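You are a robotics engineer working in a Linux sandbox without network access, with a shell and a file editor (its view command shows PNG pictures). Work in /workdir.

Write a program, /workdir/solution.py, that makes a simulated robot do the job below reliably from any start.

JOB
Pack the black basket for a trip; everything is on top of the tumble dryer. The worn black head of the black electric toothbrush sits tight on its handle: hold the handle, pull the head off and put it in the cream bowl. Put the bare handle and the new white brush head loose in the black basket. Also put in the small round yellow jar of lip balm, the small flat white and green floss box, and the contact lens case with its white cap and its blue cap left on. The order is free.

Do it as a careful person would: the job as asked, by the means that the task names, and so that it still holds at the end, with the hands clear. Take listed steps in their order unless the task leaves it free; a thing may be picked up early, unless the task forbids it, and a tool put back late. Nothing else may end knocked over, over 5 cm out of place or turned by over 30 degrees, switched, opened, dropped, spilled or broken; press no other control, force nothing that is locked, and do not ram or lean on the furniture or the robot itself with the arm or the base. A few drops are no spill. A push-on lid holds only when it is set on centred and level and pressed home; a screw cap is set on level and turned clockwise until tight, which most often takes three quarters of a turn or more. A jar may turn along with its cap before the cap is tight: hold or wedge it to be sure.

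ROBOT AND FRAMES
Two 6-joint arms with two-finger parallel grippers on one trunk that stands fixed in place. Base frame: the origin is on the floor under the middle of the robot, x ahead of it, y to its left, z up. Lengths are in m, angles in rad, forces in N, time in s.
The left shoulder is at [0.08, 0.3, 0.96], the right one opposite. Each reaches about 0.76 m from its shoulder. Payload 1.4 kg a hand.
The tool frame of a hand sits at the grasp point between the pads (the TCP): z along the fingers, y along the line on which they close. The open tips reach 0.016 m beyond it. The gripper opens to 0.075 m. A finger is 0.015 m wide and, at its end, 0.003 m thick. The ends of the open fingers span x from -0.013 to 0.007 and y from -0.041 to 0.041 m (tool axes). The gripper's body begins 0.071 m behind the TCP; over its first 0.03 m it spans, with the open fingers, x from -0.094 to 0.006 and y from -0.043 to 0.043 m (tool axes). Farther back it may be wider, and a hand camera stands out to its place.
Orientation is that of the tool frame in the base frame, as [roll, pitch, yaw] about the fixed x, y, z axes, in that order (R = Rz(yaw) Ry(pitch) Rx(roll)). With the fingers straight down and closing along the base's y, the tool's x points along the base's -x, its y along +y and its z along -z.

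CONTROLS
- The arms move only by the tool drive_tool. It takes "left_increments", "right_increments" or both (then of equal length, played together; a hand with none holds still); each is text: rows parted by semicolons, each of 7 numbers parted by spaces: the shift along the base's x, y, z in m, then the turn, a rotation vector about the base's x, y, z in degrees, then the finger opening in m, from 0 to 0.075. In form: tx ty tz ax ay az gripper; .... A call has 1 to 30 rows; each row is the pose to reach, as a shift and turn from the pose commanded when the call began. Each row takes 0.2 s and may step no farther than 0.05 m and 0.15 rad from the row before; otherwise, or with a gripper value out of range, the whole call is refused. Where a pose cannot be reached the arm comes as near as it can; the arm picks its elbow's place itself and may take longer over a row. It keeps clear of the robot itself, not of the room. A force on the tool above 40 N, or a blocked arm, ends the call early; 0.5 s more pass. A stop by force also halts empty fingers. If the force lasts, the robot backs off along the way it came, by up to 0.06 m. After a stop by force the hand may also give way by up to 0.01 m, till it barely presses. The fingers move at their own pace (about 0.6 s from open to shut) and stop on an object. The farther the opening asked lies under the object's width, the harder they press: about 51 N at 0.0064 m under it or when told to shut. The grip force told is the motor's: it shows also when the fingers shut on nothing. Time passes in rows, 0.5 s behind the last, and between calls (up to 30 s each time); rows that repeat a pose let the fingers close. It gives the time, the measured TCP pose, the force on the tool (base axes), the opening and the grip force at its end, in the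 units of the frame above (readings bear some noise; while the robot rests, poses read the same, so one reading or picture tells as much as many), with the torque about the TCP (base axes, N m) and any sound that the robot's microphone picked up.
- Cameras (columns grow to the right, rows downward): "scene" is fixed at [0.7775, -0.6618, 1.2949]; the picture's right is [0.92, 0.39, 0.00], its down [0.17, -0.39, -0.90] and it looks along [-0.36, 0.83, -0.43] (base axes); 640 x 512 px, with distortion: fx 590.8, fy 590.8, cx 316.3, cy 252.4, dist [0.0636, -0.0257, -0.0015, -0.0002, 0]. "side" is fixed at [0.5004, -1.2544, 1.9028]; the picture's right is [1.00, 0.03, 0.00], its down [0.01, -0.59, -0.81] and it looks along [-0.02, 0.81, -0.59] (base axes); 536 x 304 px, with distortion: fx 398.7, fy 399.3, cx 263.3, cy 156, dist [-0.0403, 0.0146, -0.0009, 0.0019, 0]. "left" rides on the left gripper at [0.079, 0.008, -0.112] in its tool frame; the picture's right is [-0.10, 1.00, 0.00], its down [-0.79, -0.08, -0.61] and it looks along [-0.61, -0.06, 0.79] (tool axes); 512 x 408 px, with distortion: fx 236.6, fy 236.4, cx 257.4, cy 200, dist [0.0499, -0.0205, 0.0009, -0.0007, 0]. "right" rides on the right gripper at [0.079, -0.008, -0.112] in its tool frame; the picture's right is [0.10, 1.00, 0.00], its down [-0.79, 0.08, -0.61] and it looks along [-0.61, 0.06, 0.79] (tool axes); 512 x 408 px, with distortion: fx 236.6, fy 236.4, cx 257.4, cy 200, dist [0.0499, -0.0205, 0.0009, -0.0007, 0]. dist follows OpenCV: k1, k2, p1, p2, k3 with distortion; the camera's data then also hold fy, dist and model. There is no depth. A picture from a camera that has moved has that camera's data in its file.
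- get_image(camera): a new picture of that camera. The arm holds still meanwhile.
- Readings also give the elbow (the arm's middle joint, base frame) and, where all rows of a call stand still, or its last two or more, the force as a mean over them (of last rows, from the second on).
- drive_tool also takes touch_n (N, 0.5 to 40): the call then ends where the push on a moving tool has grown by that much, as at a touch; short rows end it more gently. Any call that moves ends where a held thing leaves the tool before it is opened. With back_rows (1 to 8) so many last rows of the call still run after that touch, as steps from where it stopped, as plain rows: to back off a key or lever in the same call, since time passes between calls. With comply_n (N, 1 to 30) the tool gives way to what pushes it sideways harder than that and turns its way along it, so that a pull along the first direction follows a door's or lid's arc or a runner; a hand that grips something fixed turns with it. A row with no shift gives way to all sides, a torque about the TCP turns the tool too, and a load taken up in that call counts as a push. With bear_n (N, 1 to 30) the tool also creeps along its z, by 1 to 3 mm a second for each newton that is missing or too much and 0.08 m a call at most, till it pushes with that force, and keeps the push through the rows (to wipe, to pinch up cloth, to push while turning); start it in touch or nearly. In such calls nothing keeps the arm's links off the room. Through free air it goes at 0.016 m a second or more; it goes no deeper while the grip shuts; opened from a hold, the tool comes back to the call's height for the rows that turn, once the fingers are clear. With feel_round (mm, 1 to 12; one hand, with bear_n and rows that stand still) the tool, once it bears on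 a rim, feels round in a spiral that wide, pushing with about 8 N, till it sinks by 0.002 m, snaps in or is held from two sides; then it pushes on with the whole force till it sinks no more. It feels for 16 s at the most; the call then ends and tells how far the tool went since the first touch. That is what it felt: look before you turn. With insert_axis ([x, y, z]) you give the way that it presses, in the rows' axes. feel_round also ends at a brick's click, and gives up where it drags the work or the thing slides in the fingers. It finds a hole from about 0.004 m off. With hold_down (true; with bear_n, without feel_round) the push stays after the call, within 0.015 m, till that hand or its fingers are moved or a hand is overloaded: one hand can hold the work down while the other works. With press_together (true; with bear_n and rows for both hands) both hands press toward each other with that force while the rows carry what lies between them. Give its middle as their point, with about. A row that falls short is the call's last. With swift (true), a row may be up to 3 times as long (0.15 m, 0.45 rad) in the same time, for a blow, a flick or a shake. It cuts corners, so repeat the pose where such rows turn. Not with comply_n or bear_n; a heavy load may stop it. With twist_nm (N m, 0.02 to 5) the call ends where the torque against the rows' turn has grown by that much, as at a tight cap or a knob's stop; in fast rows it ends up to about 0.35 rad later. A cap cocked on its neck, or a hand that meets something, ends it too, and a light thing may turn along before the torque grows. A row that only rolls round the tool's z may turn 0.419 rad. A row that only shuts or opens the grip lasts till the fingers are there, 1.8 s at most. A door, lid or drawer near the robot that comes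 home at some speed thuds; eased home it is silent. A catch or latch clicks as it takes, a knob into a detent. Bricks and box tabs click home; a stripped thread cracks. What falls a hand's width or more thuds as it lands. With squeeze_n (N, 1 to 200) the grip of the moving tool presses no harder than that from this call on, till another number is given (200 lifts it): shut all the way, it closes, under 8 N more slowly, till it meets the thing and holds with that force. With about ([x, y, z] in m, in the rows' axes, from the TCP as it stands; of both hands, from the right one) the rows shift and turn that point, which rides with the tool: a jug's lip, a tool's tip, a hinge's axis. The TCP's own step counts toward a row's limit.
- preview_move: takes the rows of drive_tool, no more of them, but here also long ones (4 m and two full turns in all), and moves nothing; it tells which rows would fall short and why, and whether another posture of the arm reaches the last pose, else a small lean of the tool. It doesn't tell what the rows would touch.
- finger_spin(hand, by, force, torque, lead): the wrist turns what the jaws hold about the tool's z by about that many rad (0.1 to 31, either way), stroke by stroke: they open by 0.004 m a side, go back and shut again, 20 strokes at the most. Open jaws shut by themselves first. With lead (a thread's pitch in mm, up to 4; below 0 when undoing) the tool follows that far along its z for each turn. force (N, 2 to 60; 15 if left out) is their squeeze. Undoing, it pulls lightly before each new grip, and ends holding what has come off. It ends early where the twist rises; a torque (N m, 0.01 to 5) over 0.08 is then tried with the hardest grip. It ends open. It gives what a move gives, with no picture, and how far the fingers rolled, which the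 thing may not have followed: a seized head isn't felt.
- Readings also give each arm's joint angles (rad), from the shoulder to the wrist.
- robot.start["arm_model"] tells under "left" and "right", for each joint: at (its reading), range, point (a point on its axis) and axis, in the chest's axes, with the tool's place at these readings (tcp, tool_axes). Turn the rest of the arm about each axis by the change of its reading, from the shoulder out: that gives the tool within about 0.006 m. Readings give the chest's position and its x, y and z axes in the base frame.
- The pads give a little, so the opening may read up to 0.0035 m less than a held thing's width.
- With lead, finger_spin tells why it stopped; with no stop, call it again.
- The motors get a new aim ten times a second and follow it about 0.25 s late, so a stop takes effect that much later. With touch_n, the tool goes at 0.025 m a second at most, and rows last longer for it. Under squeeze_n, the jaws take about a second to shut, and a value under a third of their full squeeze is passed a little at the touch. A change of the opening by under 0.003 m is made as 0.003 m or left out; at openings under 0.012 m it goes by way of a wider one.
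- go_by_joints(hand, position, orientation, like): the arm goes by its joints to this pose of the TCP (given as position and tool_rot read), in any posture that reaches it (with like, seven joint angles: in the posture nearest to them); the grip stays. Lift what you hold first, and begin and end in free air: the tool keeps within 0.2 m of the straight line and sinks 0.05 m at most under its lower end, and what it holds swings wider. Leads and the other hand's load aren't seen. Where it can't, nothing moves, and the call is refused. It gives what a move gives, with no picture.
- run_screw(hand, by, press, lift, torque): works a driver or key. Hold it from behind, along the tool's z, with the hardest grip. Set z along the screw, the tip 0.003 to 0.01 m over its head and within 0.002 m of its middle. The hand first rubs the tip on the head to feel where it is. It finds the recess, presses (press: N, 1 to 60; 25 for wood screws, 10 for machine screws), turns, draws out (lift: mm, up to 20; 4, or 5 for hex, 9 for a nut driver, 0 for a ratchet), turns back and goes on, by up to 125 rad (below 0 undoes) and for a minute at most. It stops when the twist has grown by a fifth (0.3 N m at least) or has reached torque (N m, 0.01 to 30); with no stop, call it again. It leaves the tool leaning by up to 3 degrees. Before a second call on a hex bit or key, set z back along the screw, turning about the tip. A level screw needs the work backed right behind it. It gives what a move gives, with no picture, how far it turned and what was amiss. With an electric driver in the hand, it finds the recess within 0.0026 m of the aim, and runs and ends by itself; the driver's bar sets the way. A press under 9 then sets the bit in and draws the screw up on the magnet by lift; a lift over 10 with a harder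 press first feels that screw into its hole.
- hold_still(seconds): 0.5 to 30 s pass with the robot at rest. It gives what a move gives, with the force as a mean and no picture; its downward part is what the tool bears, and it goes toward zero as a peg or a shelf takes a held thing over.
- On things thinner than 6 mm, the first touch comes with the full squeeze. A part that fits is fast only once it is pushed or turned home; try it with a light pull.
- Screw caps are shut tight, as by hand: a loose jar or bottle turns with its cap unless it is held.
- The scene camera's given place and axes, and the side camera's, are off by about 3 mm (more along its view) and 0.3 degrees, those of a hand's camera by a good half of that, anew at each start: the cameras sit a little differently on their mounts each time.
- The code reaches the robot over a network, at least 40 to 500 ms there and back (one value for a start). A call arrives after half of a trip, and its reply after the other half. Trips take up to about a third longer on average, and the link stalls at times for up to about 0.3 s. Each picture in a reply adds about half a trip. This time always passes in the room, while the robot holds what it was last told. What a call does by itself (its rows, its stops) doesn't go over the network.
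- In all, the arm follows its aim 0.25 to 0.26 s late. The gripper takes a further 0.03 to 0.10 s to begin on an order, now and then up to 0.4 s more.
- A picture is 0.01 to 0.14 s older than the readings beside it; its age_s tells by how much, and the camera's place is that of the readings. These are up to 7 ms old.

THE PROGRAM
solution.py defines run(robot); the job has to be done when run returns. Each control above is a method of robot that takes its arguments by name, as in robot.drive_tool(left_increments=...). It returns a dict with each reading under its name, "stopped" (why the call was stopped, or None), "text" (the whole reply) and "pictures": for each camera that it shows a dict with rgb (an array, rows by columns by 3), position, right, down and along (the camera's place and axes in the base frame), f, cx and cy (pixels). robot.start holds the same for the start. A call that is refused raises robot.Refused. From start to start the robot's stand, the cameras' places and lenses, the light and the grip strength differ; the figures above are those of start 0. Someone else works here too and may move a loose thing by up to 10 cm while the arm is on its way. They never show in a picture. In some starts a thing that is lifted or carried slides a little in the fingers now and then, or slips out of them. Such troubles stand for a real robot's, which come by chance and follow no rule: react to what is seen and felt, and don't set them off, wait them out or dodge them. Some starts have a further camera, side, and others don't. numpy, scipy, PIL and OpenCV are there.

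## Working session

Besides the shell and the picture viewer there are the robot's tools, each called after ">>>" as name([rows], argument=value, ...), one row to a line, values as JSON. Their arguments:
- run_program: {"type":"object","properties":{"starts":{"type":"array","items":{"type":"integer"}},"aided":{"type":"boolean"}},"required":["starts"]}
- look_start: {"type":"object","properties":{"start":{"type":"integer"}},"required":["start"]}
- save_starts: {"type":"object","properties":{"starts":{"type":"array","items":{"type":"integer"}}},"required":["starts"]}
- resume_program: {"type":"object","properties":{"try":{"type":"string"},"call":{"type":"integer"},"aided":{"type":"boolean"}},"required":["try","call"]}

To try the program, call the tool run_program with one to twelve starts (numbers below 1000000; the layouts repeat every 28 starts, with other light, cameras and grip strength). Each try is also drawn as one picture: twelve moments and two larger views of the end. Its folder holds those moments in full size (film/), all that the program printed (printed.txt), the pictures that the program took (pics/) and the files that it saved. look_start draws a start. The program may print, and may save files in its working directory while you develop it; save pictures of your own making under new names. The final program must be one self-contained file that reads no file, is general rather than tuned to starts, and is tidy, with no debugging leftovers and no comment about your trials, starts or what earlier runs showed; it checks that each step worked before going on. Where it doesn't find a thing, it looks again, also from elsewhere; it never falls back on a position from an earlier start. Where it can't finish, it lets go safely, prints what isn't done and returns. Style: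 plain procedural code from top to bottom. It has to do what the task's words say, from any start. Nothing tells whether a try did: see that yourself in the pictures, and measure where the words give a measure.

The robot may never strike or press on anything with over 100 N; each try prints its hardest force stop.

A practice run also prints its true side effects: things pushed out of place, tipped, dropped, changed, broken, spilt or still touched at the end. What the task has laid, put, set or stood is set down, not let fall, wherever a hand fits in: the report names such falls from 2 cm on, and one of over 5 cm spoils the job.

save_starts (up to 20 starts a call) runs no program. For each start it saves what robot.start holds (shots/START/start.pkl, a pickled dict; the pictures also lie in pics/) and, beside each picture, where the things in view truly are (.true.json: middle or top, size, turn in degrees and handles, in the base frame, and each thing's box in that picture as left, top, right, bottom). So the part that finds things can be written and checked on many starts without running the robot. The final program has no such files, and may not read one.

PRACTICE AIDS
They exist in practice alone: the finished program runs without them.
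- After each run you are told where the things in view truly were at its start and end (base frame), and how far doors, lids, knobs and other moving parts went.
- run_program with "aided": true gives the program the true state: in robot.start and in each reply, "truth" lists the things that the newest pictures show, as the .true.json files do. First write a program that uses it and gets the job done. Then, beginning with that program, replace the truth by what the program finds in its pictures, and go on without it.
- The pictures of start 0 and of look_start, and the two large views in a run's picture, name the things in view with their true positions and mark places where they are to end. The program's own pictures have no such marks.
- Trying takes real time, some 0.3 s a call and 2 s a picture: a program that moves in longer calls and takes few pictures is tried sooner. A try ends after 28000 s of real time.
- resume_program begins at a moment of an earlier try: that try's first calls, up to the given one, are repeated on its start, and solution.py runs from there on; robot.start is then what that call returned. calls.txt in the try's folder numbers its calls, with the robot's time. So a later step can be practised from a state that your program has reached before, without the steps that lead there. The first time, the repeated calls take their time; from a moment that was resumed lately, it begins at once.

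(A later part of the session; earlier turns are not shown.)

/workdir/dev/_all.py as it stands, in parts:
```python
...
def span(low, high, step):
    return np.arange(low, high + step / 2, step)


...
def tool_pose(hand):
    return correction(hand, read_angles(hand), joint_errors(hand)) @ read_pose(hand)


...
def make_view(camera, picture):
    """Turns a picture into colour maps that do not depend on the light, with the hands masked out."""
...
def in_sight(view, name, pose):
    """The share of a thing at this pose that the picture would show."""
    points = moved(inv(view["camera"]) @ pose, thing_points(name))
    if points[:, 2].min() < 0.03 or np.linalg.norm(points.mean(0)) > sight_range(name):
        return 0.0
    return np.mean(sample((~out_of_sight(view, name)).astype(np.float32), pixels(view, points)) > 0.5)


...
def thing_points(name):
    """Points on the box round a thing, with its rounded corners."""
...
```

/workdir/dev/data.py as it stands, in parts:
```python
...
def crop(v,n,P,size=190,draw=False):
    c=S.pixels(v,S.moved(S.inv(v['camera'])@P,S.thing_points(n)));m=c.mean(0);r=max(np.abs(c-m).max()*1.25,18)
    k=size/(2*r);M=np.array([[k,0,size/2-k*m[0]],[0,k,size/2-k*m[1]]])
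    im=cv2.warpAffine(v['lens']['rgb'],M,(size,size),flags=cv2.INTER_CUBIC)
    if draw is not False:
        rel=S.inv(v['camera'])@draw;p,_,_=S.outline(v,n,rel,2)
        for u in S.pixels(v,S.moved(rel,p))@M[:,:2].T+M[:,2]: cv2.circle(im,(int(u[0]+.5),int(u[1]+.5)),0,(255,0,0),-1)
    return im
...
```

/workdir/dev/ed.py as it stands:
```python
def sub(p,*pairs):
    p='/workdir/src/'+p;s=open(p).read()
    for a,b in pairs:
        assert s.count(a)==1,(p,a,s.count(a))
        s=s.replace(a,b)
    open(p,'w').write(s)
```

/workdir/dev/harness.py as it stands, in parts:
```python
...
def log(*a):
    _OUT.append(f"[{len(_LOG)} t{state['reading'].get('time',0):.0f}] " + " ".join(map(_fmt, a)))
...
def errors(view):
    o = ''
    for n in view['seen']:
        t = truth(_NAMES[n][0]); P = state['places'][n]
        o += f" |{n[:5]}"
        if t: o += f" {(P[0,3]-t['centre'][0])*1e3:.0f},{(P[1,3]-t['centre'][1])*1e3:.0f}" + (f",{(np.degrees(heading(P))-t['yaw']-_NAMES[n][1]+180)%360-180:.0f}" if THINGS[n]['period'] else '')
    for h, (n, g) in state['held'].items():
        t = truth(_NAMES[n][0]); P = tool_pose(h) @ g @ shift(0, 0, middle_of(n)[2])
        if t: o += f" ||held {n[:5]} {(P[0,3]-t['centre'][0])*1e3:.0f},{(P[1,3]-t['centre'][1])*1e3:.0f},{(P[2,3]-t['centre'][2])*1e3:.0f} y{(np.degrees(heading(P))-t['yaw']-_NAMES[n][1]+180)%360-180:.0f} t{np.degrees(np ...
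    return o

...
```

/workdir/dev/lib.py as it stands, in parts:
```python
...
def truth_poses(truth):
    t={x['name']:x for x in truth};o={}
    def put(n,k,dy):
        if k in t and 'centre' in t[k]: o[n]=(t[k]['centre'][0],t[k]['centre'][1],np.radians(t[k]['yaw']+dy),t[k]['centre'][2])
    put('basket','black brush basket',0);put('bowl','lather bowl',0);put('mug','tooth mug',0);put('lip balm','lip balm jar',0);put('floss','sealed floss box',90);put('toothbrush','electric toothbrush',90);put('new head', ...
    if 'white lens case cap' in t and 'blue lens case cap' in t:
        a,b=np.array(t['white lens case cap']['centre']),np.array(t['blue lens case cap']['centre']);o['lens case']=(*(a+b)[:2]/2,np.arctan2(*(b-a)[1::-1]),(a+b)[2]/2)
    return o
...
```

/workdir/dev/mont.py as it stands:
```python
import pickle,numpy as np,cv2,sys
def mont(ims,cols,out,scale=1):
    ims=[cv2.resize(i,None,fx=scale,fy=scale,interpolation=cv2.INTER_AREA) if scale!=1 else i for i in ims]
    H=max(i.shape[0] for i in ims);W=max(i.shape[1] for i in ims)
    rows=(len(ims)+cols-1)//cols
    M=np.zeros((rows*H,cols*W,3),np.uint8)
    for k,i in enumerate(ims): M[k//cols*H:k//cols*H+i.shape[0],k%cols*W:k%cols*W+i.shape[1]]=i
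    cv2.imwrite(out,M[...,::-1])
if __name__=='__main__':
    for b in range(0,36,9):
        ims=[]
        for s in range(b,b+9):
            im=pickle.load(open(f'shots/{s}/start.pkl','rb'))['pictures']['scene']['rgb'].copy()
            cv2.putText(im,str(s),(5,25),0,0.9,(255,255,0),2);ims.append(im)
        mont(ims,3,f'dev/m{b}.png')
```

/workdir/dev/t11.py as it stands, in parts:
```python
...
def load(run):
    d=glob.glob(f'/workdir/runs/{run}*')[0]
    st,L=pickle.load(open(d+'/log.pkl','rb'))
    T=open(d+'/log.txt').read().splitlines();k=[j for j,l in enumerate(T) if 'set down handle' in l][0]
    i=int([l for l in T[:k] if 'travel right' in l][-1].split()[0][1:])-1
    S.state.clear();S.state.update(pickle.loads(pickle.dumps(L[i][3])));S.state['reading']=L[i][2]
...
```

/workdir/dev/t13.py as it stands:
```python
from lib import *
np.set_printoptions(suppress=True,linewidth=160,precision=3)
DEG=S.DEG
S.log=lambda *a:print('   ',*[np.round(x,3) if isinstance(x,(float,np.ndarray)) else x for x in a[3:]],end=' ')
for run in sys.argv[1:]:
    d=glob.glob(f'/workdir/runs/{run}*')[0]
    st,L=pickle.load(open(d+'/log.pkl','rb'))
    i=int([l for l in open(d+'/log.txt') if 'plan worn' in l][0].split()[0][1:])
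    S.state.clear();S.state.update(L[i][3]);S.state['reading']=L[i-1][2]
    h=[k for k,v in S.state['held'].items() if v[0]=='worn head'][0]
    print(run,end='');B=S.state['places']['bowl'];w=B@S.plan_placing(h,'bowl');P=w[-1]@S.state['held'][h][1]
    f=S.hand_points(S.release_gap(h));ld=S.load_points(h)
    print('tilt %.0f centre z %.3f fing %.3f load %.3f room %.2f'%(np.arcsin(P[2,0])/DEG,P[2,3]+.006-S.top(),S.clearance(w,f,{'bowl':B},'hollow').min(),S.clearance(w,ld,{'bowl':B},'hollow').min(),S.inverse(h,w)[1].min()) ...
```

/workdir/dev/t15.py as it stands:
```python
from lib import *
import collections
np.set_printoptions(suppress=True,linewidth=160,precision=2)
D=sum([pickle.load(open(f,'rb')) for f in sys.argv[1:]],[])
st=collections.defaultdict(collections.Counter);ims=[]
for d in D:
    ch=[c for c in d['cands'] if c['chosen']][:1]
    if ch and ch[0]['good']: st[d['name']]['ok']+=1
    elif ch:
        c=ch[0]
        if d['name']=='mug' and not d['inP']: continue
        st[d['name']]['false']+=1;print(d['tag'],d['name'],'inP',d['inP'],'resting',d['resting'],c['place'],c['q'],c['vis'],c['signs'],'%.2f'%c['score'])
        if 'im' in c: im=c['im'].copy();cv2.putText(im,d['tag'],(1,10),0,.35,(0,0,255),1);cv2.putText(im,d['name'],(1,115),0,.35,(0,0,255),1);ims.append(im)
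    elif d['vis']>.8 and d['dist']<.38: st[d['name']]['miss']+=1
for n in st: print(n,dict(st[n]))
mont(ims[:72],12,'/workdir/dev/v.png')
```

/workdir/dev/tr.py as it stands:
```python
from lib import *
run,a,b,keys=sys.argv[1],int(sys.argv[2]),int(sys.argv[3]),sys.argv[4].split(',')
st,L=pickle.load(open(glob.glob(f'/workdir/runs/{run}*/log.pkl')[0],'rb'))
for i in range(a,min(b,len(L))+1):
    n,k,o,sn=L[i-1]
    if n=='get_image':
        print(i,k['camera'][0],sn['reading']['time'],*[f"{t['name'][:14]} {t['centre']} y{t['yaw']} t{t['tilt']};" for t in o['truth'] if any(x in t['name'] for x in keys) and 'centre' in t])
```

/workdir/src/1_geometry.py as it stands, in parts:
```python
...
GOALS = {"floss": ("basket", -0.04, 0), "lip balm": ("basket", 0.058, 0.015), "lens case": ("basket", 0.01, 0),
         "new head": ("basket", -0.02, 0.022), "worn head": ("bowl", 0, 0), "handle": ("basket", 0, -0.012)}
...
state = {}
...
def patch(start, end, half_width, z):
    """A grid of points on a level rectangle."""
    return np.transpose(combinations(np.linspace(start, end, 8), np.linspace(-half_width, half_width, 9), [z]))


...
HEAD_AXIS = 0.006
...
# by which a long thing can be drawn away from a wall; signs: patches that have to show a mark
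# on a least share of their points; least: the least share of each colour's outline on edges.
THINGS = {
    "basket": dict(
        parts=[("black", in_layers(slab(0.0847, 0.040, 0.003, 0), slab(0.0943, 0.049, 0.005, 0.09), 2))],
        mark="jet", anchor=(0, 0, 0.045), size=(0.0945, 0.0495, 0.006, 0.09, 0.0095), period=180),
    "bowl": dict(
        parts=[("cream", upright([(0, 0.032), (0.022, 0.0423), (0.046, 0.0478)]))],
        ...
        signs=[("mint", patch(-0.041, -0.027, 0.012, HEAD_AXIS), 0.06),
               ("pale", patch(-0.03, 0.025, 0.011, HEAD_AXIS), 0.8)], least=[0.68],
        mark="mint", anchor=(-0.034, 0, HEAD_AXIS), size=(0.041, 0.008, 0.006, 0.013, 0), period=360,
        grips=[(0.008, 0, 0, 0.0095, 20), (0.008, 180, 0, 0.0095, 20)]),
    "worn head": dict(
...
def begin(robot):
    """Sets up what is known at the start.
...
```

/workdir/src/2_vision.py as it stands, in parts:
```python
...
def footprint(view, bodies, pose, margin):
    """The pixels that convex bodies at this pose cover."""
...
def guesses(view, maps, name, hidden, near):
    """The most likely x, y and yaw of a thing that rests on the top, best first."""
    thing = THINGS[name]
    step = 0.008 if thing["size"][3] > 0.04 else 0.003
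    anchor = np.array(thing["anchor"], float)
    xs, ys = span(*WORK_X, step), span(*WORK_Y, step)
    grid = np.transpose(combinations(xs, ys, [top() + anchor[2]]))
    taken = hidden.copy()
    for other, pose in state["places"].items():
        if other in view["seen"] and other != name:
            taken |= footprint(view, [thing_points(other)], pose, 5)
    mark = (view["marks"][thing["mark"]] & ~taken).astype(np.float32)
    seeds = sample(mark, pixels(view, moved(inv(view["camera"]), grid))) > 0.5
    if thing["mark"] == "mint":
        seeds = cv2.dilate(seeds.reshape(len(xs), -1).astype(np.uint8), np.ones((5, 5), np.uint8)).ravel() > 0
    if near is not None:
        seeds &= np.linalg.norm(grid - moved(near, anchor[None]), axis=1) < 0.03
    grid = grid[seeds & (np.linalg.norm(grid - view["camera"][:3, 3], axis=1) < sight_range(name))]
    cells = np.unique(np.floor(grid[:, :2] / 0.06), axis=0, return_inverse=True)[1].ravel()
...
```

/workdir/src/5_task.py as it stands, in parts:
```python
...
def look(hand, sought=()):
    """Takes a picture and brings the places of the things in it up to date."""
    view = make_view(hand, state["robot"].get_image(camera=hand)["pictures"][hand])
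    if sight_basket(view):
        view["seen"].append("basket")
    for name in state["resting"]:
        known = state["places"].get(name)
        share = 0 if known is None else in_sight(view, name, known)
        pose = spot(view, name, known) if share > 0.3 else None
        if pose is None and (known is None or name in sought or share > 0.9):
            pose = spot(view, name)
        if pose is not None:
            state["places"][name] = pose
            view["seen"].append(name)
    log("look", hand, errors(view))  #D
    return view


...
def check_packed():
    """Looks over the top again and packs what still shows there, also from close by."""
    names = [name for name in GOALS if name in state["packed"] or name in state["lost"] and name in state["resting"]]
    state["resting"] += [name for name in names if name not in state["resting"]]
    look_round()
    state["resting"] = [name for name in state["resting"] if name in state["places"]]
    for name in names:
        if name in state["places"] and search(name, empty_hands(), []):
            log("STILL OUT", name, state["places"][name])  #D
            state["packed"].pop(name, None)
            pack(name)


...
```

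View /workdir/dev/v.png

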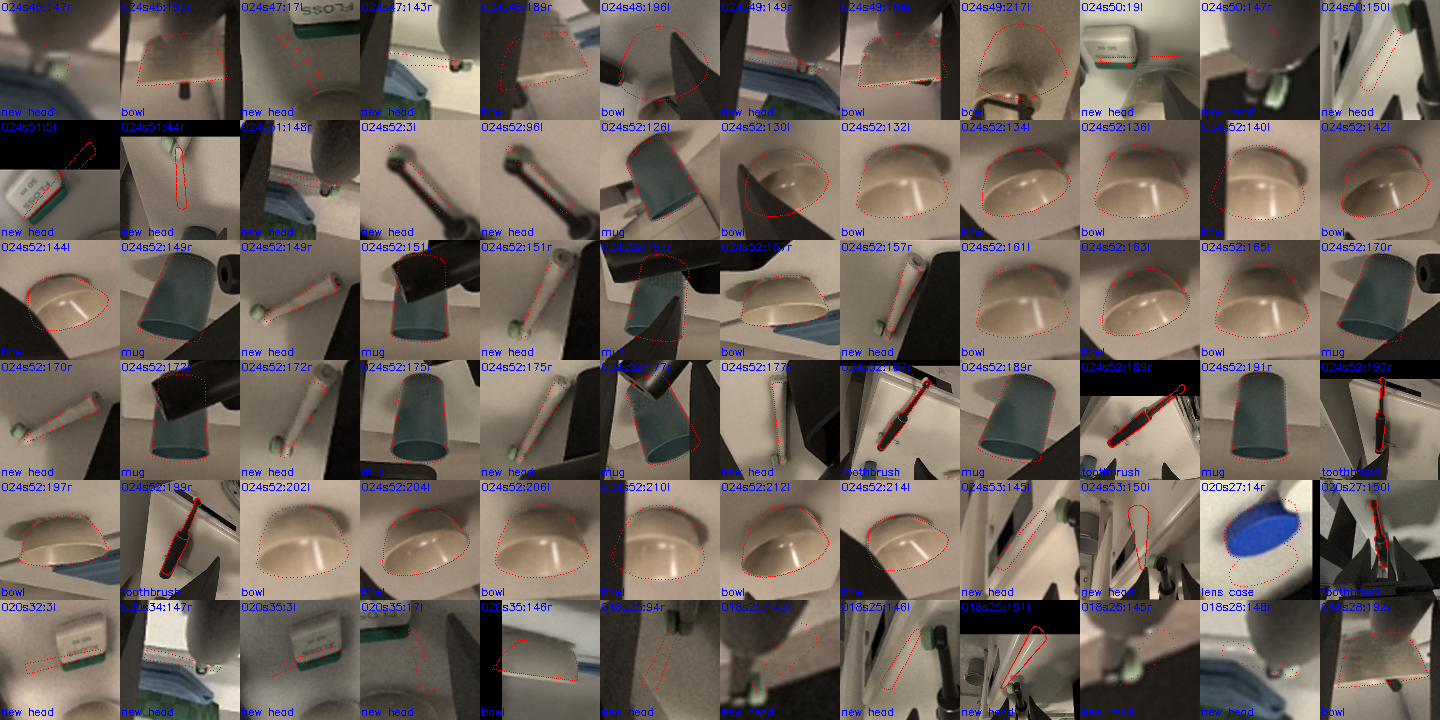

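```bash
cd /workdir/dev; cat > t16.py <<'EOF'
from lib import *
import warnings;warnings.simplefilter('ignore')
np.set_printoptions(suppress=True,linewidth=170,precision=2)
D=sum([pickle.load(open(f,'rb')) for f in ['/tmp/a.pkl','/tmp/b.pkl']],[])
xs,ys=np.meshgrid(S.span(-.06,.06,.002),S.span(-.03,.03,.002))
rows=[]
for d in D:
    if d['name']!='new head': continue
    run,i=d['tag'].split(':');i=int(i[:-1])
    if run=='024s52' and i>110: continue
    for c in d['cands']:
        if c['chosen'] and 'light' in c:
            L,M=c['light'],c['mint']
            def sh(A,x0,x1,w): m=(xs>=x0)&(xs<=x1)&(np.abs(ys)<=w);return np.nanmean(np.where(np.isfinite(L),A,np.nan)[m])
            stem=np.nanmedian(L[(xs>-.02)&(xs<.03)&(np.abs(ys)<=.002)])
            f=[c['q'][0],c['score'],sh(L>.3,-.05,.025,.016),sh(L>.4,-.05,.025,.016),sh(L>.3,-.056,-.02,.02),sh(L>.4,-.056,-.02,.02),c['signs'][0],sh(M,-.06,-.046,.02),sh(M,-.02,.03,.02),stem,d['dist']]
            rows.append((c['good'],d['tag'],f,c));break
F=np.array([r[2] for r in rows]);g=np.array([r[0] for r in rows])
print('q score wide.3 wide.4 tip.3 tip.4 mint mintfar mintstem stem dist')
for p in (0,1,3,10,50,90,99): print('true',p,np.nanpercentile(F[g],p,0))
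for r in rows:
    if not r[0] and r[2][0]>.74: print(r[1].ljust(14),np.array(r[2]))
pickle.dump(rows,open('/tmp/rows.pkl','wb'))
EOF
python t16.py
```

```text
q score wide.3 wide.4 tip.3 tip.4 mint mintfar mintstem stem dist
true 0 [0.72 0.83 0.82 0.58 0.83 0.53 0.04 0.   0.   0.56 0.12]
true 1 [0.73 0.84 0.84 0.6  0.87 0.56 0.06 0.   0.   0.57 0.12]
true 3 [0.75 0.87 0.85 0.63 0.89 0.61 0.11 0.   0.   0.58 0.13]
true 10 [0.81 0.92 0.89 0.69 0.92 0.66 0.13 0.   0.   0.63 0.16]
true 50 [0.96 1.14 1.   0.96 1.   0.96 0.17 0.   0.   0.94 0.26]
true 90 [0.98 1.2  1.   1.   1.   1.   0.27 0.   0.   1.22 0.33]
true 99 [1.   1.24 1.   1.   1.   1.   0.32 0.01 0.01 1.26 0.34]
024s46:147r    [0.91 1.07 1.   1.   1.   0.95 0.12 0.   0.1  0.78 9.  ]
024s49:149r    [0.92 1.06 1.   1.   1.   1.   0.21 0.   0.   0.77 9.  ]
024s50:150l    [0.89 1.04 0.94 0.94 0.83 0.82 0.1  0.11 0.   1.3  9.  ]
024s51:148r    [0.85 0.91 1.   1.   1.   1.   0.04 0.   0.   0.77 9.  ]
024s52:3l      [0.91 0.95 0.9  0.85 0.99 0.98 0.05 0.   0.   0.84 0.71]
024s52:96l     [0.88 0.9  0.89 0.84 0.99 0.97 0.04 0.   0.   0.85 0.7 ]
024s53:145l    [0.78 0.88 0.88 0.86 0.92 0.91 0.13 0.02 0.   1.   9.  ]
020s34:147r    [0.89 1.   1.   1.   1.   1.   0.07 0.   0.   0.82 9.  ]
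020s35:17l     [0.75 0.83 0.92 0.85 0.82 0.68 0.02 0.   0.   0.56 0.52]
018s25:146l    [0.82 1.   0.97 0.95 0.88 0.84 0.17 0.   0.01 1.26 9.  ]
018s26:145r    [0.89 1.04 0.67 0.55 0.54 0.46 0.28 0.   0.14 0.76 9.  ]
018s28:148r    [0.86 1.06 1.   1.   1.   1.   0.22 0.1  0.01 0.69 9.  ]
019s29:3l      [0.74 0.8  0.89 0.81 0.94 0.85 0.05 0.   0.21 0.66 0.6 ]
019s29:148l    [0.77 0.95 0.99 0.99 0.87 0.85 0.15 0.   0.   1.25 9.  ]
019s30:22l     [0.77 0.78 0.87 0.25 0.76 0.27 0.01 0.   0.   0.41 0.5 ]
019s30:143r    [0.95 1.03 1.   1.   1.   1.   0.03 0.   0.01 0.76 9.  ]
019s31:211l    [0.76 1.01 0.88 0.84 0.72 0.64 0.31 0.   0.   0.72 9.  ]
015s22:36l     [0.79 0.86 0.89 0.86 0.93 0.9  0.19 0.   0.   1.05 0.55]
015s24:145r    [1.   1.16 1.   1.   1.   1.   0.12 0.01 0.   0.85 0.3 ]
015s24:147r    [0.94 1.1  1.   0.96 1.   0.93 0.12 0.05 0.   0.93 0.21]
015s24:212r    [0.77 0.88 1.   0.94 0.99 0.89 0.   0.2  0.   1.18 9.  ]
015s24:220l    [0.77 0.9  0.87 0.81 0.84 0.8  0.2  0.15 0.   1.07 9.  ]
022s30:146r    [0.77 0.97 1.   1.   1.   1.   0.3  0.   0.   0.9  9.  ]
022s32:113r    [0.84 0.97 0.86 0.82 0.9  0.85 0.16 0.   0.   0.95 9.  ]
022s39:145r    [0.9  1.09 1.   0.99 1.   0.98 0.32 0.01 0.   0.77 9.  ]
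021s37:145r    [0.86 1.09 1.   1.   1.   1.   0.26 0.12 0.   0.64 9.  ]
021s37:148l    [0.76 0.88 0.97 0.91 0.94 0.75 0.04 0.   0.   0.81 9.  ]
012s14:90r     [0.98 1.16 1.   0.95 1.   0.95 0.16 0.   0.   0.9  0.22]
012s14:138l    [0.84 0.93 1.   1.   0.92 0.9  0.03 0.   0.   1.06 9.  ]
012s17:7l      [0.76 1.01 0.99 0.92 0.98 0.83 0.51 0.   0.   1.12 0.52]
011s11:228l    [0.77 0.85 0.97 0.95 0.99 0.97 0.01 0.   0.01 0.91 9.  ]
011s12:19l     [0.76 1.   0.88 0.76 0.68 0.48 0.36 0.27 0.   0.95 0.58]
011s12:24l     [0.85 0.98 0.68 0.65 0.26 0.21 0.26 0.   0.01 0.62 0.54]
014s19:147l    [0.88 1.08 0.92 0.91 0.84 0.82 0.24 0.   0.   1.3  9.  ]
014s20:141r    [0.75 0.97 0.98 0.92 0.9  0.78 0.24 0.21 0.   0.96 9.  ]
014s20:146r    [0.94 1.12 0.96 0.92 0.98 0.95 0.21 0.   0.06 0.98 9.  ]
014s20:149l    [0.93 1.01 0.99 0.97 0.97 0.9  0.07 0.   0.   1.02 9.  ]
014s21:144r    [0.94 1.08 1.   0.99 1.   1.   0.08 0.   0.08 0.88 9.  ]
014s21:152l    [0.97 1.09 0.98 0.95 0.94 0.82 0.06 0.1  0.   1.04 9.  ]
010s7:164l     [0.83 0.92 0.94 0.91 0.86 0.81 0.01 0.07 0.   1.24 9.  ]
```

```bash
cd /workdir/dev; python - <<'EOF'
s=open('t15.py').read()
s=s.replace("for d in D:\n","""import re,functools
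@functools.cache
def looks(run):
    return {int(m) for m in re.findall(r'^\\[(\\d+) t\\d+\\] look',open('/workdir/runs/'+run.replace('s','_start')+'/log.txt').read(),re.M)}
for d in D:
    run,i=d['tag'].split(':');i=int(i[:-1])
    if i not in looks(run) or run=='024s52' and i>110: continue
""")
open('t15.py','w').write(s)
EOF
python t15.py /tmp/a.pkl /tmp/b.pkl | tail -70
```

```text
015s22:218l toothbrush inP True resting True [0.5  0.15 0.  ] [0.93 0.99] [1.   0.74] [0.73 0.  ] 1.12
015s22:250l mug inP True resting True [ 0.71 -0.1   0.  ] [0.84] [0.97] [0] 0.83
015s22:253r bowl inP True resting True [ 0.42 -0.19  0.  ] [0.63] [0.62] [0.05 0.  ] 0.59
015s22:261r mug inP True resting True [ 0.71 -0.08 -0.  ] [0.86] [1.] [0] 0.86
015s22:265r mug inP True resting True [ 0.72 -0.08 -0.  ] [0.82] [1.] [0] 0.82
015s22:270l bowl inP True resting True [0.6  0.34 0.  ] [1.] [0.82] [0.14 0.  ] 1.01
015s22:272l mug inP True resting True [ 0.69 -0.07  0.  ] [0.68] [1.] [0] 0.68
015s22:274l mug inP True resting True [ 0.71 -0.08 -0.  ] [0.81] [1.] [0] 0.81
015s22:274l bowl inP True resting True [0.59 0.34 0.  ] [0.97] [0.89] [0.23 0.  ] 1.05
015s22:276l bowl inP True resting True [ 0.59  0.33 -0.  ] [0.96] [1.] [0.23 0.  ] 1.07
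015s22:278l bowl inP True resting True [ 0.59  0.34 -0.  ] [0.95] [1.] [0.27 0.  ] 1.08
015s22:284l bowl inP True resting True [0.6  0.34 0.  ] [0.98] [0.8] [0.15 0.  ] 1.00
015s22:286l bowl inP True resting True [0.59 0.34 0.  ] [0.89] [0.63] [0.33 0.  ] 0.96
015s22:288l mug inP True resting True [ 0.71 -0.08 -0.  ] [0.74] [1.] [0] 0.74
015s22:288l bowl inP True resting True [0.59 0.34 0.  ] [0.95] [0.89] [0.22 0.  ] 1.04
015s23:5l floss inP True resting True [0.51 0.27 3.17] [0.81 0.11] [1. 1.] [0. 0.] 0.46
015s23:7l new head inP True resting True [0.46 0.25 3.19] [0.69] [0.77] [0.45 0.2  0.  ] 0.94
015s23:232l new head inP False resting False [ 0.32 -0.01  1.64] [0.71] [1.] [0.06 0.16 0.  ] 0.82
015s24:145r new head inP True resting True [ 0.58 -0.22  2.81] [1.] [1.] [0.12 0.2  0.  ] 1.16
015s24:147r new head inP True resting True [ 0.58 -0.22  2.85] [0.94] [1.] [0.12 0.2  0.  ] 1.10
015s24:184l toothbrush inP True resting True [0.44 0.06 6.09] [0.98 1.  ] [0.59 1.  ] [0.85 0.  ] 1.13
015s24:184l new head inP False resting False [0.3 0.1 1.6] [0.69] [0.79] [0.11 0.08 0.  ] 0.74
015s24:186l toothbrush inP True resting True [ 0.44  0.05 -0.19] [0.79 0.8 ] [0.75 0.89] [0.8 0. ] 0.95
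015s24:212r new head inP False resting False [ 0.38 -0.06  4.77] [0.77] [1.] [0.  0.2 0. ] 0.88
015s24:220l new head inP False resting False [ 0.41 -0.1   5.23] [0.77] [0.76] [0.2  0.17 0.  ] 0.90
022s29:7l new head inP True resting True [0.49 0.31 4.67] [0.7] [1.] [0.11 0.15 0.  ] 0.83
022s29:17l new head inP True resting True [0.53 0.33 1.23] [0.68] [1.] [0.07 0.19 0.  ] 0.81
022s30:7l new head inP True resting True [0.46 0.25 3.16] [0.69] [0.76] [0.45 0.2  0.  ] 0.94
022s38:14r lens case inP True resting True [ 0.48 -0.03  3.96] [0.81 0.52] [1. 1.] [0] 0.67
022s38:246r bowl inP True resting True [ 0.45 -0.19  0.  ] [0.6] [0.94] [0.03 0.  ] 0.60
022s39:5l floss inP True resting True [0.51 0.27 3.14] [0.78 0.24] [1. 1.] [0. 0.] 0.51
021s36:5l floss inP True resting True [0.52 0.27 3.16] [0.81 0.27] [1. 1.] [0. 0.] 0.54
021s36:5l new head inP True resting True [0.48 0.25 4.76] [0.7] [1.] [0.17 0.15 0.  ] 0.86
021s36:7l new head inP True resting True [0.46 0.25 3.17] [0.71] [0.76] [0.48 0.2  0.  ] 0.96
021s36:161l bowl inP True resting True [0.42 0.37 0.  ] [0.62] [0.57] [0.07 0.  ] 0.58
021s36:231l new head inP False resting False [0.38 0.26 4.75] [0.69] [0.94] [0.03 0.03 0.  ] 0.70
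021s37:148l new head inP False resting False [0.41 0.31 3.18] [0.76] [1.] [0.04 0.2  0.  ] 0.88
021s38:200r bowl inP True resting True [ 0.41 -0.19  0.  ] [0.62] [1.] [0.04 0.  ] 0.64
012s14:90r new head inP True resting True [ 0.54 -0.18  2.91] [0.98] [1.] [0.16 0.2  0.  ] 1.16
012s17:3l new head inP True resting True [0.49 0.26 4.8 ] [0.69] [1.] [0.14 0.1  0.  ] 0.80
012s17:5l floss inP True resting True [0.51 0.27 3.17] [0.81 0.45] [1. 1.] [0. 0.] 0.63
012s17:7l new head inP True resting True [0.46 0.25 3.23] [0.76] [0.79] [0.51 0.2  0.  ] 1.01
012s17:206l bowl inP True resting True [ 0.52  0.27 -0.  ] [0.74] [1.] [0.11 0.  ] 0.80
011s10:17l new head inP True resting True [0.47 0.3  3.16] [0.68] [1.] [0.01 0.2  0.  ] 0.79
011s10:134l bowl inP True resting True [ 0.48 -0.36  0.  ] [0.83] [0.71] [0.12 0.  ] 0.81
011s10:134l new head inP False resting False [ 0.35 -0.01  5.34] [0.71] [1.] [0.18 0.04 0.  ] 0.82
011s11:5l new head inP True resting True [0.48 0.28 1.64] [0.69] [0.57] [0.13 0.14 0.  ] 0.73
011s11:7l new head inP True resting True [0.46 0.25 3.19] [0.72] [0.82] [0.46 0.2  0.  ] 0.98
011s11:228l new head inP False resting False [0.61 0.25 1.53] [0.77] [1.] [0.01 0.15 0.  ] 0.85
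011s12:19l new head inP True resting True [0.48 0.13 3.54] [0.76] [1.] [0.36 0.14 0.  ] 1.00
011s12:24l new head inP True resting True [0.49 0.14 3.35] [0.85] [0.86] [0.26 0.06 0.  ] 0.98
011s9:44r lens case inP True resting True [ 0.53 -0.15  3.05] [0.7 0.5] [1. 1.] [0] 0.60
011s9:49r lens case inP True resting True [ 0.52 -0.17  1.82] [0.82 0.5 ] [1. 1.] [0] 0.66
014s19:147l new head inP False resting False [ 0.3  -0.02  4.72] [0.88] [1.] [0.24 0.16 0.  ] 1.08
014s20:141r new head inP False resting False [ 0.32 -0.03  5.16] [0.75] [1.] [0.24 0.19 0.  ] 0.97
014s20:149l new head inP False resting False [ 0.31 -0.02  1.61] [0.93] [0.82] [0.07 0.18 0.  ] 1.01
014s21:144r new head inP False resting False [ 0.34 -0.03  4.99] [0.94] [1.] [0.08 0.2  0.  ] 1.08
014s21:152l new head inP False resting False [ 0.34 -0.11  4.76] [0.97] [1.] [0.06 0.18 0.  ] 1.09
010s7:148l new head inP False resting False [ 0.31 -0.01  4.77] [0.69] [1.] [0.08 0.15 0.  ] 0.81
010s7:164l new head inP False resting False [ 0.31 -0.03  4.75] [0.83] [1.] [0.01 0.19 0.  ] 0.92
010s7:169l new head inP False resting False [ 0.31 -0.01  4.78] [0.7] [1.] [0.04 0.13 0.  ] 0.78
010s8:5l new head inP True resting True [0.48 0.28 1.63] [0.7] [0.59] [0.18 0.15 0.  ] 0.78
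010s8:143l new head inP False resting False [0.34 0.04 0.36] [0.7] [1.] [0.18 0.2  0.  ] 0.90
bowl {'ok': 355, 'false': 20, 'miss': 7}
floss {'ok': 165, 'false': 4, 'miss': 1}
toothbrush {'ok': 192, 'miss': 40, 'false': 7}
mug {'ok': 195, 'miss': 1, 'false': 6}
lip balm {'ok': 166}
lens case {'ok': 206, 'false': 4, 'miss': 2}
new head {'ok': 222, 'false': 51, 'miss': 12}
```

View /workdir/dev/v.png

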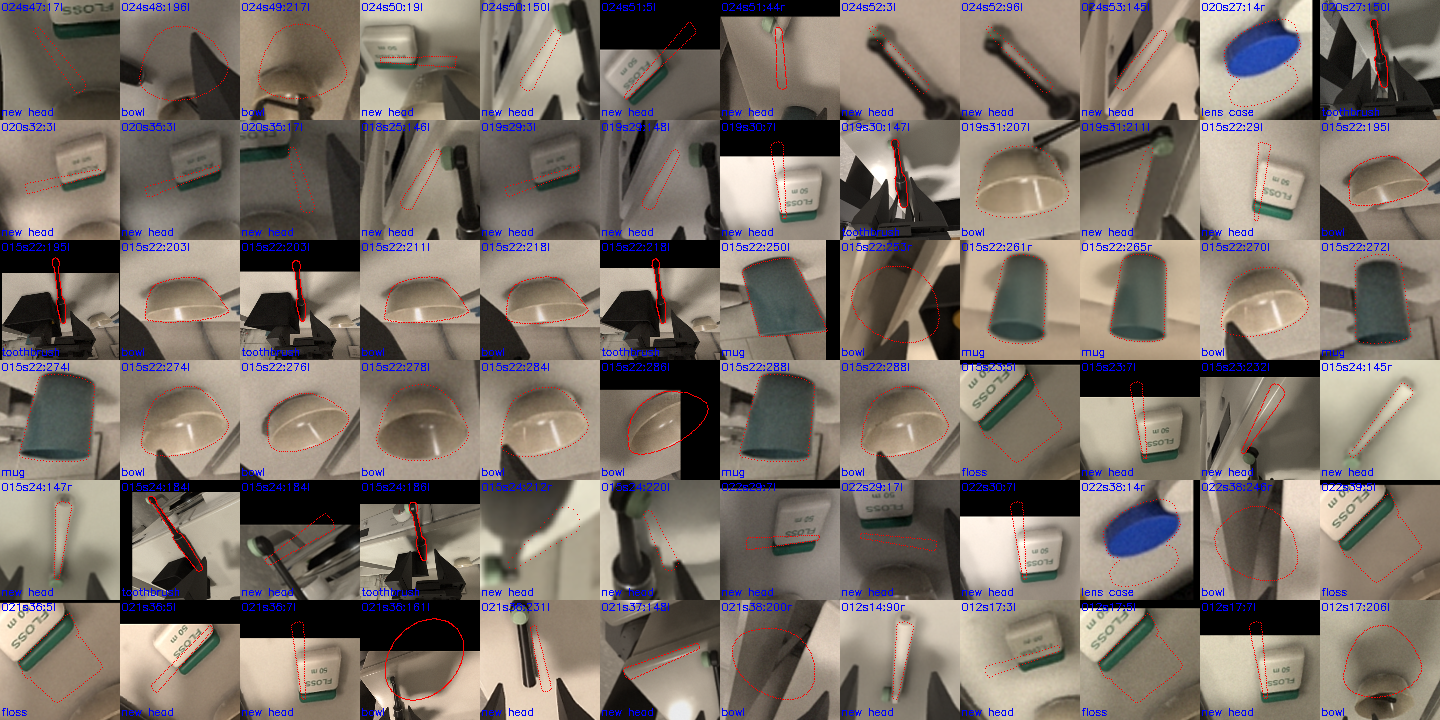

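```bash
cd /workdir/dev; cat >> t15.py <<'EOF'
print('----')
for n in st:
    T=[];F=[]
    for d in D:
        run,i=d['tag'].split(':');i=int(i[:-1])
        if d['name']!=n or i not in looks(run) or run=='024s52' and i>110 or run=='015s22' and i>190: continue
        for c in [c for c in d['cands'] if c['chosen']][:1]:
            (T if c['good'] else F).append(np.r_[c['q'],c['signs'][:-1],c['vis'].min(),c['score']])
    print(n,len(T),len(F))
    for p in (0,2,5,10,50): print('  true',p,np.percentile(T,p,0))
    if n!='new head':
        for f in F: print('  false',f)
EOF
python t15.py /tmp/a.pkl /tmp/b.pkl | sed -n '/^----/,$p'
```

```text
----
bowl 355 8
  true 0 [0.63 0.   0.56 0.67]
  true 2 [0.78 0.04 0.63 0.83]
  true 5 [0.87 0.07 0.69 0.9 ]
  true 10 [0.91 0.11 0.8  0.95]
  true 50 [0.97 0.22 0.96 1.06]
  false [0.67 0.11 0.59 0.65]
  false [0.71 0.27 0.9  0.83]
  false [1.   0.23 1.   1.11]
  false [0.6  0.03 0.94 0.6 ]
  false [0.62 0.07 0.57 0.58]
  false [0.62 0.04 1.   0.64]
  false [0.74 0.11 1.   0.8 ]
  false [0.83 0.12 0.71 0.81]
floss 165 4
  true 0 [0.75 0.32 0.   0.59 0.76]
  true 2 [0.82 0.46 0.   0.68 0.83]
  true 5 [0.86 0.56 0.03 0.73 0.87]
  true 10 [0.87 0.68 0.05 1.   0.9 ]
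  true 50 [1.   0.94 0.16 1.   1.01]
  false [0.81 0.11 0.   1.   0.46]
  false [0.78 0.24 0.   1.   0.51]
  false [0.81 0.27 0.   1.   0.54]
  false [0.81 0.45 0.   1.   0.63]
toothbrush 192 4
  true 0 [0.67 0.7  0.16 0.56 0.78]
  true 2 [0.8  0.73 0.51 0.58 0.95]
  true 5 [0.86 0.77 0.56 0.59 0.97]
  true 10 [0.9  0.87 0.62 0.6  1.05]
  true 50 [0.97 0.98 0.8  0.78 1.13]
  false [0.79 0.89 0.66 0.57 0.99]
  false [0.85 0.89 0.64 0.56 1.02]
  false [0.98 1.   0.85 0.59 1.13]
  false [0.79 0.8  0.8  0.75 0.95]
mug 195 9
  true 0 [0.65 0.56 0.58]
  true 2 [0.67 0.57 0.61]
  true 5 [0.7  0.58 0.65]
  true 10 [0.74 0.6  0.7 ]
  true 50 [0.88 0.8  0.82]
  false [0.67 1.   0.67]
  false [0.74 1.   0.74]
  false [0.93 0.63 0.82]
  false [0.77 0.65 0.69]
  false [0.86 0.65 0.77]
  false [0.65 1.   0.65]
  false [0.65 1.   0.65]
  false [0.94 0.78 0.88]
  false [0.7  0.62 0.62]
lip balm 166 0
  true 0 [0.66 0.7  0.66]
  true 2 [0.82 0.76 0.79]
  true 5 [0.85 0.79 0.84]
  true 10 [0.96 0.8  0.91]
  true 50 [1.   1.   0.99]
lens case 206 4
  true 0 [0.74 0.5  0.63 0.63]
  true 2 [0.86 0.58 0.9  0.77]
  true 5 [0.93 0.62 1.   0.79]
  true 10 [0.95 0.65 1.   0.81]
  true 50 [1.   0.81 1.   0.9 ]
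  false [0.82 0.5  1.   0.66]
  false [0.81 0.52 1.   0.67]
  false [0.7 0.5 1.  0.6]
  false [0.82 0.5  1.   0.66]
new head 222 51
  true 0 [0.74 0.04 0.02 0.6  0.89]
  true 2 [0.81 0.1  0.06 0.68 0.93]
  true 5 [0.86 0.12 0.11 0.82 0.96]
  true 10 [0.88 0.13 0.12 0.94 1.01]
  true 50 [0.97 0.19 0.2  1.   1.15]
```

```bash
cd /workdir/dev; cp -r ../src src_v6; python - <<'EOF'
from ed import sub
sub('1_geometry.py',
("""# on a least share of their points; least: the least share of each colour's outline on edges.
""","""# on a least share of their points; least: the least share of each colour's outline on edges;
# lookalikes: things that show the same mark, so that they have to be found and masked first.
"""),
("""               ("pale", patch(-0.03, 0.025, 0.011, HEAD_AXIS), 0.8)], least=[0.68],
""","""               ("pale", patch(-0.03, 0.025, 0.011, HEAD_AXIS), 0.8)],
        least=[0.72], lookalikes=("floss", "toothbrush", "worn head"),
"""))
sub('2_vision.py',
("""        if other in view["seen"] and other != name:
            taken |=""","""        if other in thing.get("lookalikes", ()):
            taken |= footprint(view, [thing_points(other)], pose, 10)
        elif other in view["seen"] and other != name:
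            taken |="""))
sub('5_task.py',
("""        if pose is None and (known is None or name in sought or share > 0.9):
""","""        missing = set(state["resting"]) - set(state["places"]) - set(state["packed"])
        due = (known is None or share > 0.9) and missing.isdisjoint(THINGS[name].get("lookalikes", ()))
        if pose is None and (due or name in sought):
"""),
("""    names = [name for name in GOALS if name in state["packed"] or name in state["lost"] and name in state["resting"]]
""","""    names = [name for name in GOALS if name in state["packed"] or name in state["resting"]]
"""))
EOF
cat > t17.py <<'EOF'
# replays the survey's pictures through look()
from lib import *
S.log=lambda *a:0
S.errors=lambda v:''
for run in sys.argv[1:]:
  for f in sorted(glob.glob(f'/workdir/runs/{run}*/log.pkl')):
    st,L=pickle.load(open(f,'rb'));cur={}
    S.begin(types.SimpleNamespace(start=st,get_image=lambda camera:cur['o']));T={};out=''
    for i,(n,k,o,sn) in enumerate(L[:14]):
        if n!='get_image': continue
        S.state['reading']=sn['reading'];cur['o']=o
        v=S.look(k['camera']);T.update(truth_poses(o['truth']))
        if 'new head' in v['seen']: out+=f" {i+1}:{np.linalg.norm(S.state['places']['new head'][:2,3]-T.get('new head',(0,0))[:2])*1e3:.0f}"
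    print(f.split('/')[-2],out,'missing',set(S.state['resting'])-set(S.state['places']))
EOF
python t17.py 024 020 019 & python t17.py 022 021 018 015 > /tmp/o; wait; cat /tmp/o
```

```text
024_start46  12:5 14:6 missing set()
024_start47  12:2 14:3 missing set()
024_start48  12:6 14:6 missing set()
024_start49  12:6 14:7 missing set()
024_start50  12:4 14:4 missing set()
024_start51  12:3 14:4 missing set()
024_start52  12:4 14:6 missing set()
024_start53  12:3 14:3 missing set()
020_start27  12:6 14:5 missing set()
020_start32  12:2 14:1 missing set()
020_start33  12:5 14:6 missing set()
020_start34  12:9 14:9 missing set()
020_start35  12:7 14:5 missing set()
019_start29  12:3 14:1 missing set()
019_start30  12:3 14:5 missing set()
019_start31  12:7 14:7 missing set()
022_start29  12:3 14:2 missing set()
022_start30  12:4 14:5 missing set()
022_start31  12:5 14:6 missing set()
022_start32  12:2 14:1 missing set()
022_start38  12:10 14:6 missing set()
022_start39  12:8 14:7 missing set()
021_start36  12:4 14:3 missing set()
021_start37  12:9 14:9 missing set()
021_start38  12:9 14:7 missing set()
018_start25  12:8 14:7 missing set()
018_start26  12:10 14:8 missing set()
018_start28  12:9 14:9 missing set()
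015_start22  12:6 14:4 missing set()
015_start23  12:7 14:7 missing set()
015_start24  12:6 14:7 missing set()
```

```bash
cd /workdir/dev; grep -n "worn" ../runs/024_start49/log.txt | cut -c1-200 | tail -12; for s in 46 47 48 49 50 51 53; do echo $s; grep -A4 "plan worn" ../runs/024_start$s/log.txt | grep -E "plan|placed" | cut -c1-170;  python tr.py 024_start$s 160 300 worn | tail -1; done; ls ../runs/024_start49 ../runs/024_start49/film
```

```text
106:[165 t317] plan worn head left [0.0003,-0.0002,0.033] [62.,34.,-35.,4.] 0.0163
108:[168 t329] look left  |bowl 1,14 ||held worn  -0,15,-2 y172 t38/94 foot0.917 ||held handl 7,5,1 y86 t6/102 foot0.849
110:[175 t339] peek left  |bowl 1,14 |baske 6,4,1 ||held worn  -1,16,-4 y175 t35/93 foot0.889 ||held handl 7,5,1 y86 t6/103 foot0.849
139:[225 t430] packed ['floss', 'lip balm', 'lens case', 'new head', 'worn head', 'handle']
46
[163 t247] plan worn head left [0.001,0.0016,0.0251] [32.,45.,-11.,2.] 0.0037
[172 t264] placed True <0.009,0.006,0.046|25,45,-11> miss [0.0001,0.0004,0.0033] [-6.9, 1.1, -0.8] 0.0041
223 r 330.4 worn brush hea [0.668, 0.222, 0.883] y-172.0 t129;
47
[158 t231] plan worn head left [0.0014,-0.0047,0.0232] [-54.,45.,-0.,0.] 0.0032
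[166 t241] placed True <0.006,-0.010,0.045|-51,45,-1> miss [0.0001,0.0001,0.0049] [-2.8, -1.5, 0.5] 0.0047
217 r 305.1 worn brush hea [0.604, 0.308, 0.881] y105.0 t126;
48
[160 t294] plan worn head left [0.0022,0.0014,0.025] [49.,45.,1.,4.] 0.0057
[168 t312] placed True <0.009,0.006,0.050|46,45,1> miss [-0.0008,0.0013,0.0001] [-13.7, 3.1, -0.7] 0.0048
239 r 434.4 worn brush hea [0.611, 0.275, 0.883] y156.0 t128;
49
[165 t317] plan worn head left [0.0003,-0.0002,0.033] [62.,34.,-35.,4.] 0.0163
[174 t339] placed True <0.006,0.007,0.049|56,34,-34> miss [-0.0011,0.0008,-0.0018] [-6.6, 0.8, -1.2] 0.0044
224 r 425.5 worn brush hea [0.653, 0.218, 0.893] y152.0 t95;
50
[163 t236] plan worn head left [-0.0077,-0.0039,0.0188] [50.,23.,-10.,1.] 0.0172
[166 t244] plan worn head left [-0.0091,-0.0043,0.0189] [13.,23.,0.,14.] 0.0204
[173 t252] placed True <-0.003,-0.003,0.044|17,23,0> miss [-0.0003,0.0009,-0.] [-11.7, 0.3, -3.1] 0.0035
225 r 320.2 worn brush hea [0.588, 0.317, 0.884] y102.0 t57;
51
[164 t272] plan worn head left [-0.0008,0.0039,0.0209] [-66.,11.,19.,5.] 0.0350
[171 t282] placed True <0.002,-0.005,0.044|-69,11,19> miss [0.0003,0.0009,0.0001] [-14.5, 2.1, -2.9] 0.0029
221 r 352.3 worn brush hea [0.595, 0.272, 0.882] y9.0 t67;
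53
[159 t253] plan worn head left [-0.007,0.002,0.0187] [-13.,26.,2.,1.] 0.0126
[167 t266] placed True <-0.004,0.001,0.042|-11,26,2> miss [-0.0011,0.0009,0.0026] [13.3, 1.2, 3.3] 0.0012
218 r 338.4 worn brush hea [0.598, 0.323, 0.883] y-56.0 t62;
../runs/024_start49:
calls.txt
film
film.png
log.pkl
log.txt
pics
printed.txt
solution.py

../runs/024_start49/film:
00_0s.png
01_29s.png
02_55s.png
03_80s.png
04_104s.png
05_131s.png
06_159s.png
07_199s.png
08_238s.png
09_303s.png
10_361s.png
11_430s.png
```

```bash
cd /workdir/dev; cat > bowlcrop.py <<'EOF'
from data import *
ims=[]
for run in sys.argv[1:]:
  for f in sorted(glob.glob(f'/workdir/runs/{run}*/log.pkl')):
    st,L=pickle.load(open(f,'rb'));S.begin(types.SimpleNamespace(start=st));best=[]
    for i,(n,k,o,sn) in enumerate(L):
        if n!='get_image' or k['camera']!='left' or 'worn head' not in sn['packed']: continue
        S.state.update(sn);v=S.make_view('left',o['pictures']['left']);P=S.state['places']['bowl']
        vis=S.in_sight(v,'bowl',P)
        if vis>.8: best.append((np.linalg.norm(P[:3,3]-v['camera'][:3,3]),i+1,crop(v,'bowl',P,250)))
    for d,i,im in sorted(best,key=lambda b:b[0])[:3]:
        im=(255*(im/255.)**.7).astype(np.uint8);cv2.putText(im,f.split('/')[-2]+f':{i}',(2,14),0,.5,(0,0,255),1);ims.append(im)
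mont(ims,6,'/workdir/dev/v.png')
EOF
python bowlcrop.py 024_start49 024_start46 024_start51 024_start53
```

```text
(no output)
```

View /workdir/dev/v.png

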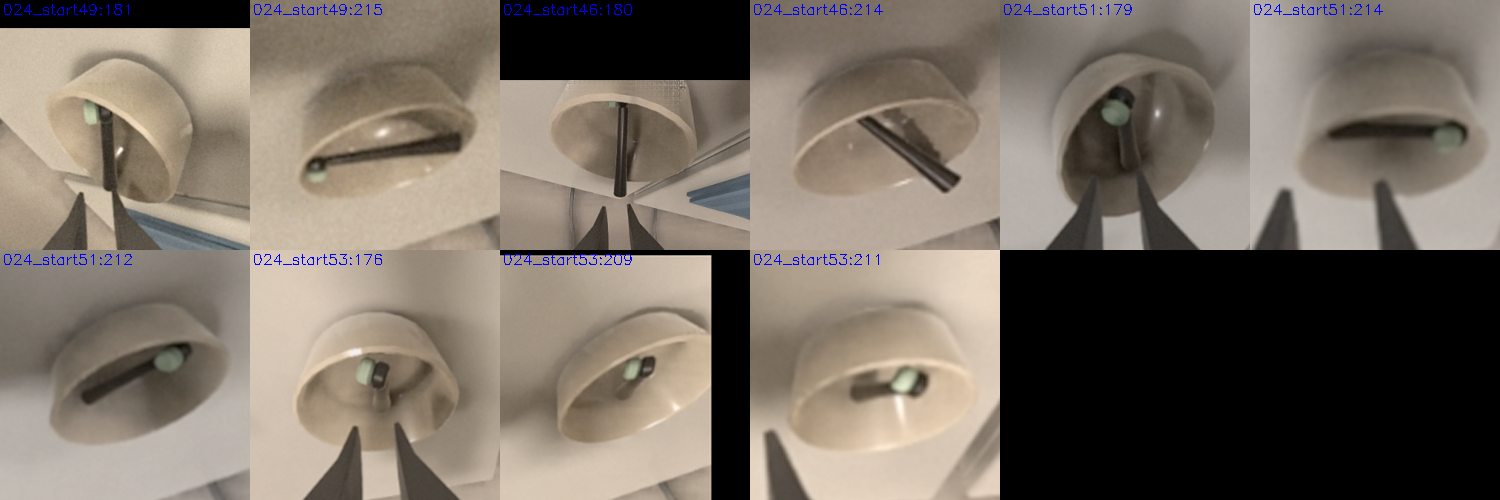

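```bash
cd /workdir/dev; cat > t18.py <<'EOF'
from lib import *
for run in sys.argv[1:]:
  for f in sorted(glob.glob(f'/workdir/runs/{run}*/log.pkl')):
    st,L=pickle.load(open(f,'rb'));S.begin(types.SimpleNamespace(start=st));rel=None;end=None;bowl=None
    for i,(n,k,o,sn) in enumerate(L):
        if n!='get_image': continue
        T={t['name']:t for t in o['truth'] if 'centre' in t}
        bowl=T.get('lather bowl',bowl);w=T.get('worn brush head')
        if sn['held'].get('left',('',))[0]=='worn head':
            S.state.update(sn);P=S.tool_pose('left')@sn['held']['left'][1];rel=(np.degrees(np.arcsin(P[2,0])),np.subtract(w['centre'],bowl['centre'])*1e3 if w else None,w and w['tilt'])
        if 'worn head' in sn['packed'] and w: end=(np.subtract(w['centre'],bowl['centre'])*1e3,w['tilt'],w['centre'][2],w['foot_top_z'])
    if rel and end: print(f.split('/')[-2],'slope %.0f'%rel[0],None if rel[1] is None else rel[1].round(),rel[2],'-> ',end[0].round(),*end[1:])
EOF
python t18.py 024 022 021 020 019 018; python t13.py 024 | tail -20
```

```text
024_start46 slope 14 [14.  3. 21.] 108 ->  [18.  2. 10.] 129 0.883 [0.851, 0.915]
024_start47 slope 18 [ 5. -9. 17.] 113 ->  [  4. -12.   8.] 126 0.881 [0.851, 0.912]
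024_start48 slope 15 [10. -1. 17.] 113 ->  [11.  5. 10.] 128 0.883 [0.849, 0.916]
024_start49 slope 0 [ 3. -3. 28.] 93 ->  [ 3. -2. 20.] 95 0.893 [0.879, 0.906]
024_start50 slope -26 [-10.  -9.  29.] 59 ->  [-12.  -3.  11.] 57 0.884 [0.854, 0.914]
024_start51 slope -20 [-7. -1. 18.] 71 ->  [-4.  2.  9.] 67 0.882 [0.857, 0.908]
024_start53 slope -24 [-2.  0. 14.] 55 ->  [-4.  3. 10.] 62 0.883 [0.856, 0.911]
022_start29 slope 17 [ 9.  0. 14.] 114 ->  [15. -1.  9.] 128 0.882 [0.851, 0.912]
022_start30 slope -25 [ 1.  5. 12.] 69 ->  [0. 5. 9.] 65 0.882 [0.855, 0.909]
022_start31 slope 14 [ 8.  2. 20.] 111 ->  [14. -2. 10.] 128 0.883 [0.85, 0.915]
022_start32 slope 21 [13.  4. 16.] 114 ->  [14.  8.  8.] 127 0.881 [0.851, 0.911]
022_start38 slope 19 [ 6. -3. 18.] 111 ->  [8. 3. 9.] 126 0.882 [0.85, 0.914]
022_start39 slope -23 [ 0.  3. 13.] 68 ->  [-2.  3. 10.] 67 0.883 [0.861, 0.905]
021_start36 slope 26 [ 7. -5. 14.] 118 ->  [ 7. -6.  9.] 126 0.882 [0.851, 0.914]
021_start37 slope 26 [ 7. -4. 12.] 116 ->  [11. -2.  8.] 126 0.881 [0.85, 0.912]
021_start38 slope -26 [ 2.  1. 15.] 66 ->  [-1.  4. 10.] 68 0.883 [0.858, 0.908]
020_start27 slope -25 [ 8. 17. 17.] 69 ->  [ 4. 20.  9.] 53 0.882 [0.851, 0.914]
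020_start32 slope 20 [17. -6. 13.] 113 ->  [14. -5.  8.] 127 0.881 [0.851, 0.911]
020_start33 slope 17 [12.  5. 16.] 114 ->  [8. 6. 8.] 125 0.881 [0.85, 0.912]
020_start34 slope 14 [ 3. -3. 17.] 108 ->  [ 7. -3.  7.] 124 0.88 [0.851, 0.909]
020_start35 slope 17 [ 8.  3. 18.] 107 ->  [ 5. 12. 10.] 128 0.883 [0.849, 0.916]
019_start30 slope 26 [ 6. -2. 13.] 118 ->  [10.  0.  9.] 125 0.882 [0.851, 0.913]
018_start25 slope -25 [-2.  1. 15.] 55 ->  [-7.  0. 10.] 64 0.883 [0.858, 0.908]
018_start26 slope -26 [-2.  2. 15.] 55 ->  [-7. -4.  8.] 59 0.881 [0.852, 0.909]
018_start28 slope 13 [ 5.  0. 19.] 104 ->  [4. 3. 9.] 121 0.882 [0.852, 0.912]Traceback (most recent call last):
  File "/workdir/dev/t13.py", line 8, in <module>
    i=int([l for l in open(d+'/log.txt') if 'plan worn' in l][0].split()[0][1:])
          ~~~~~~~~~~~~~~~~~~~~~~~~~~~~~~~~~~~~~~~~~~~~~~~~~~~^^^
IndexError: list index out of range
```

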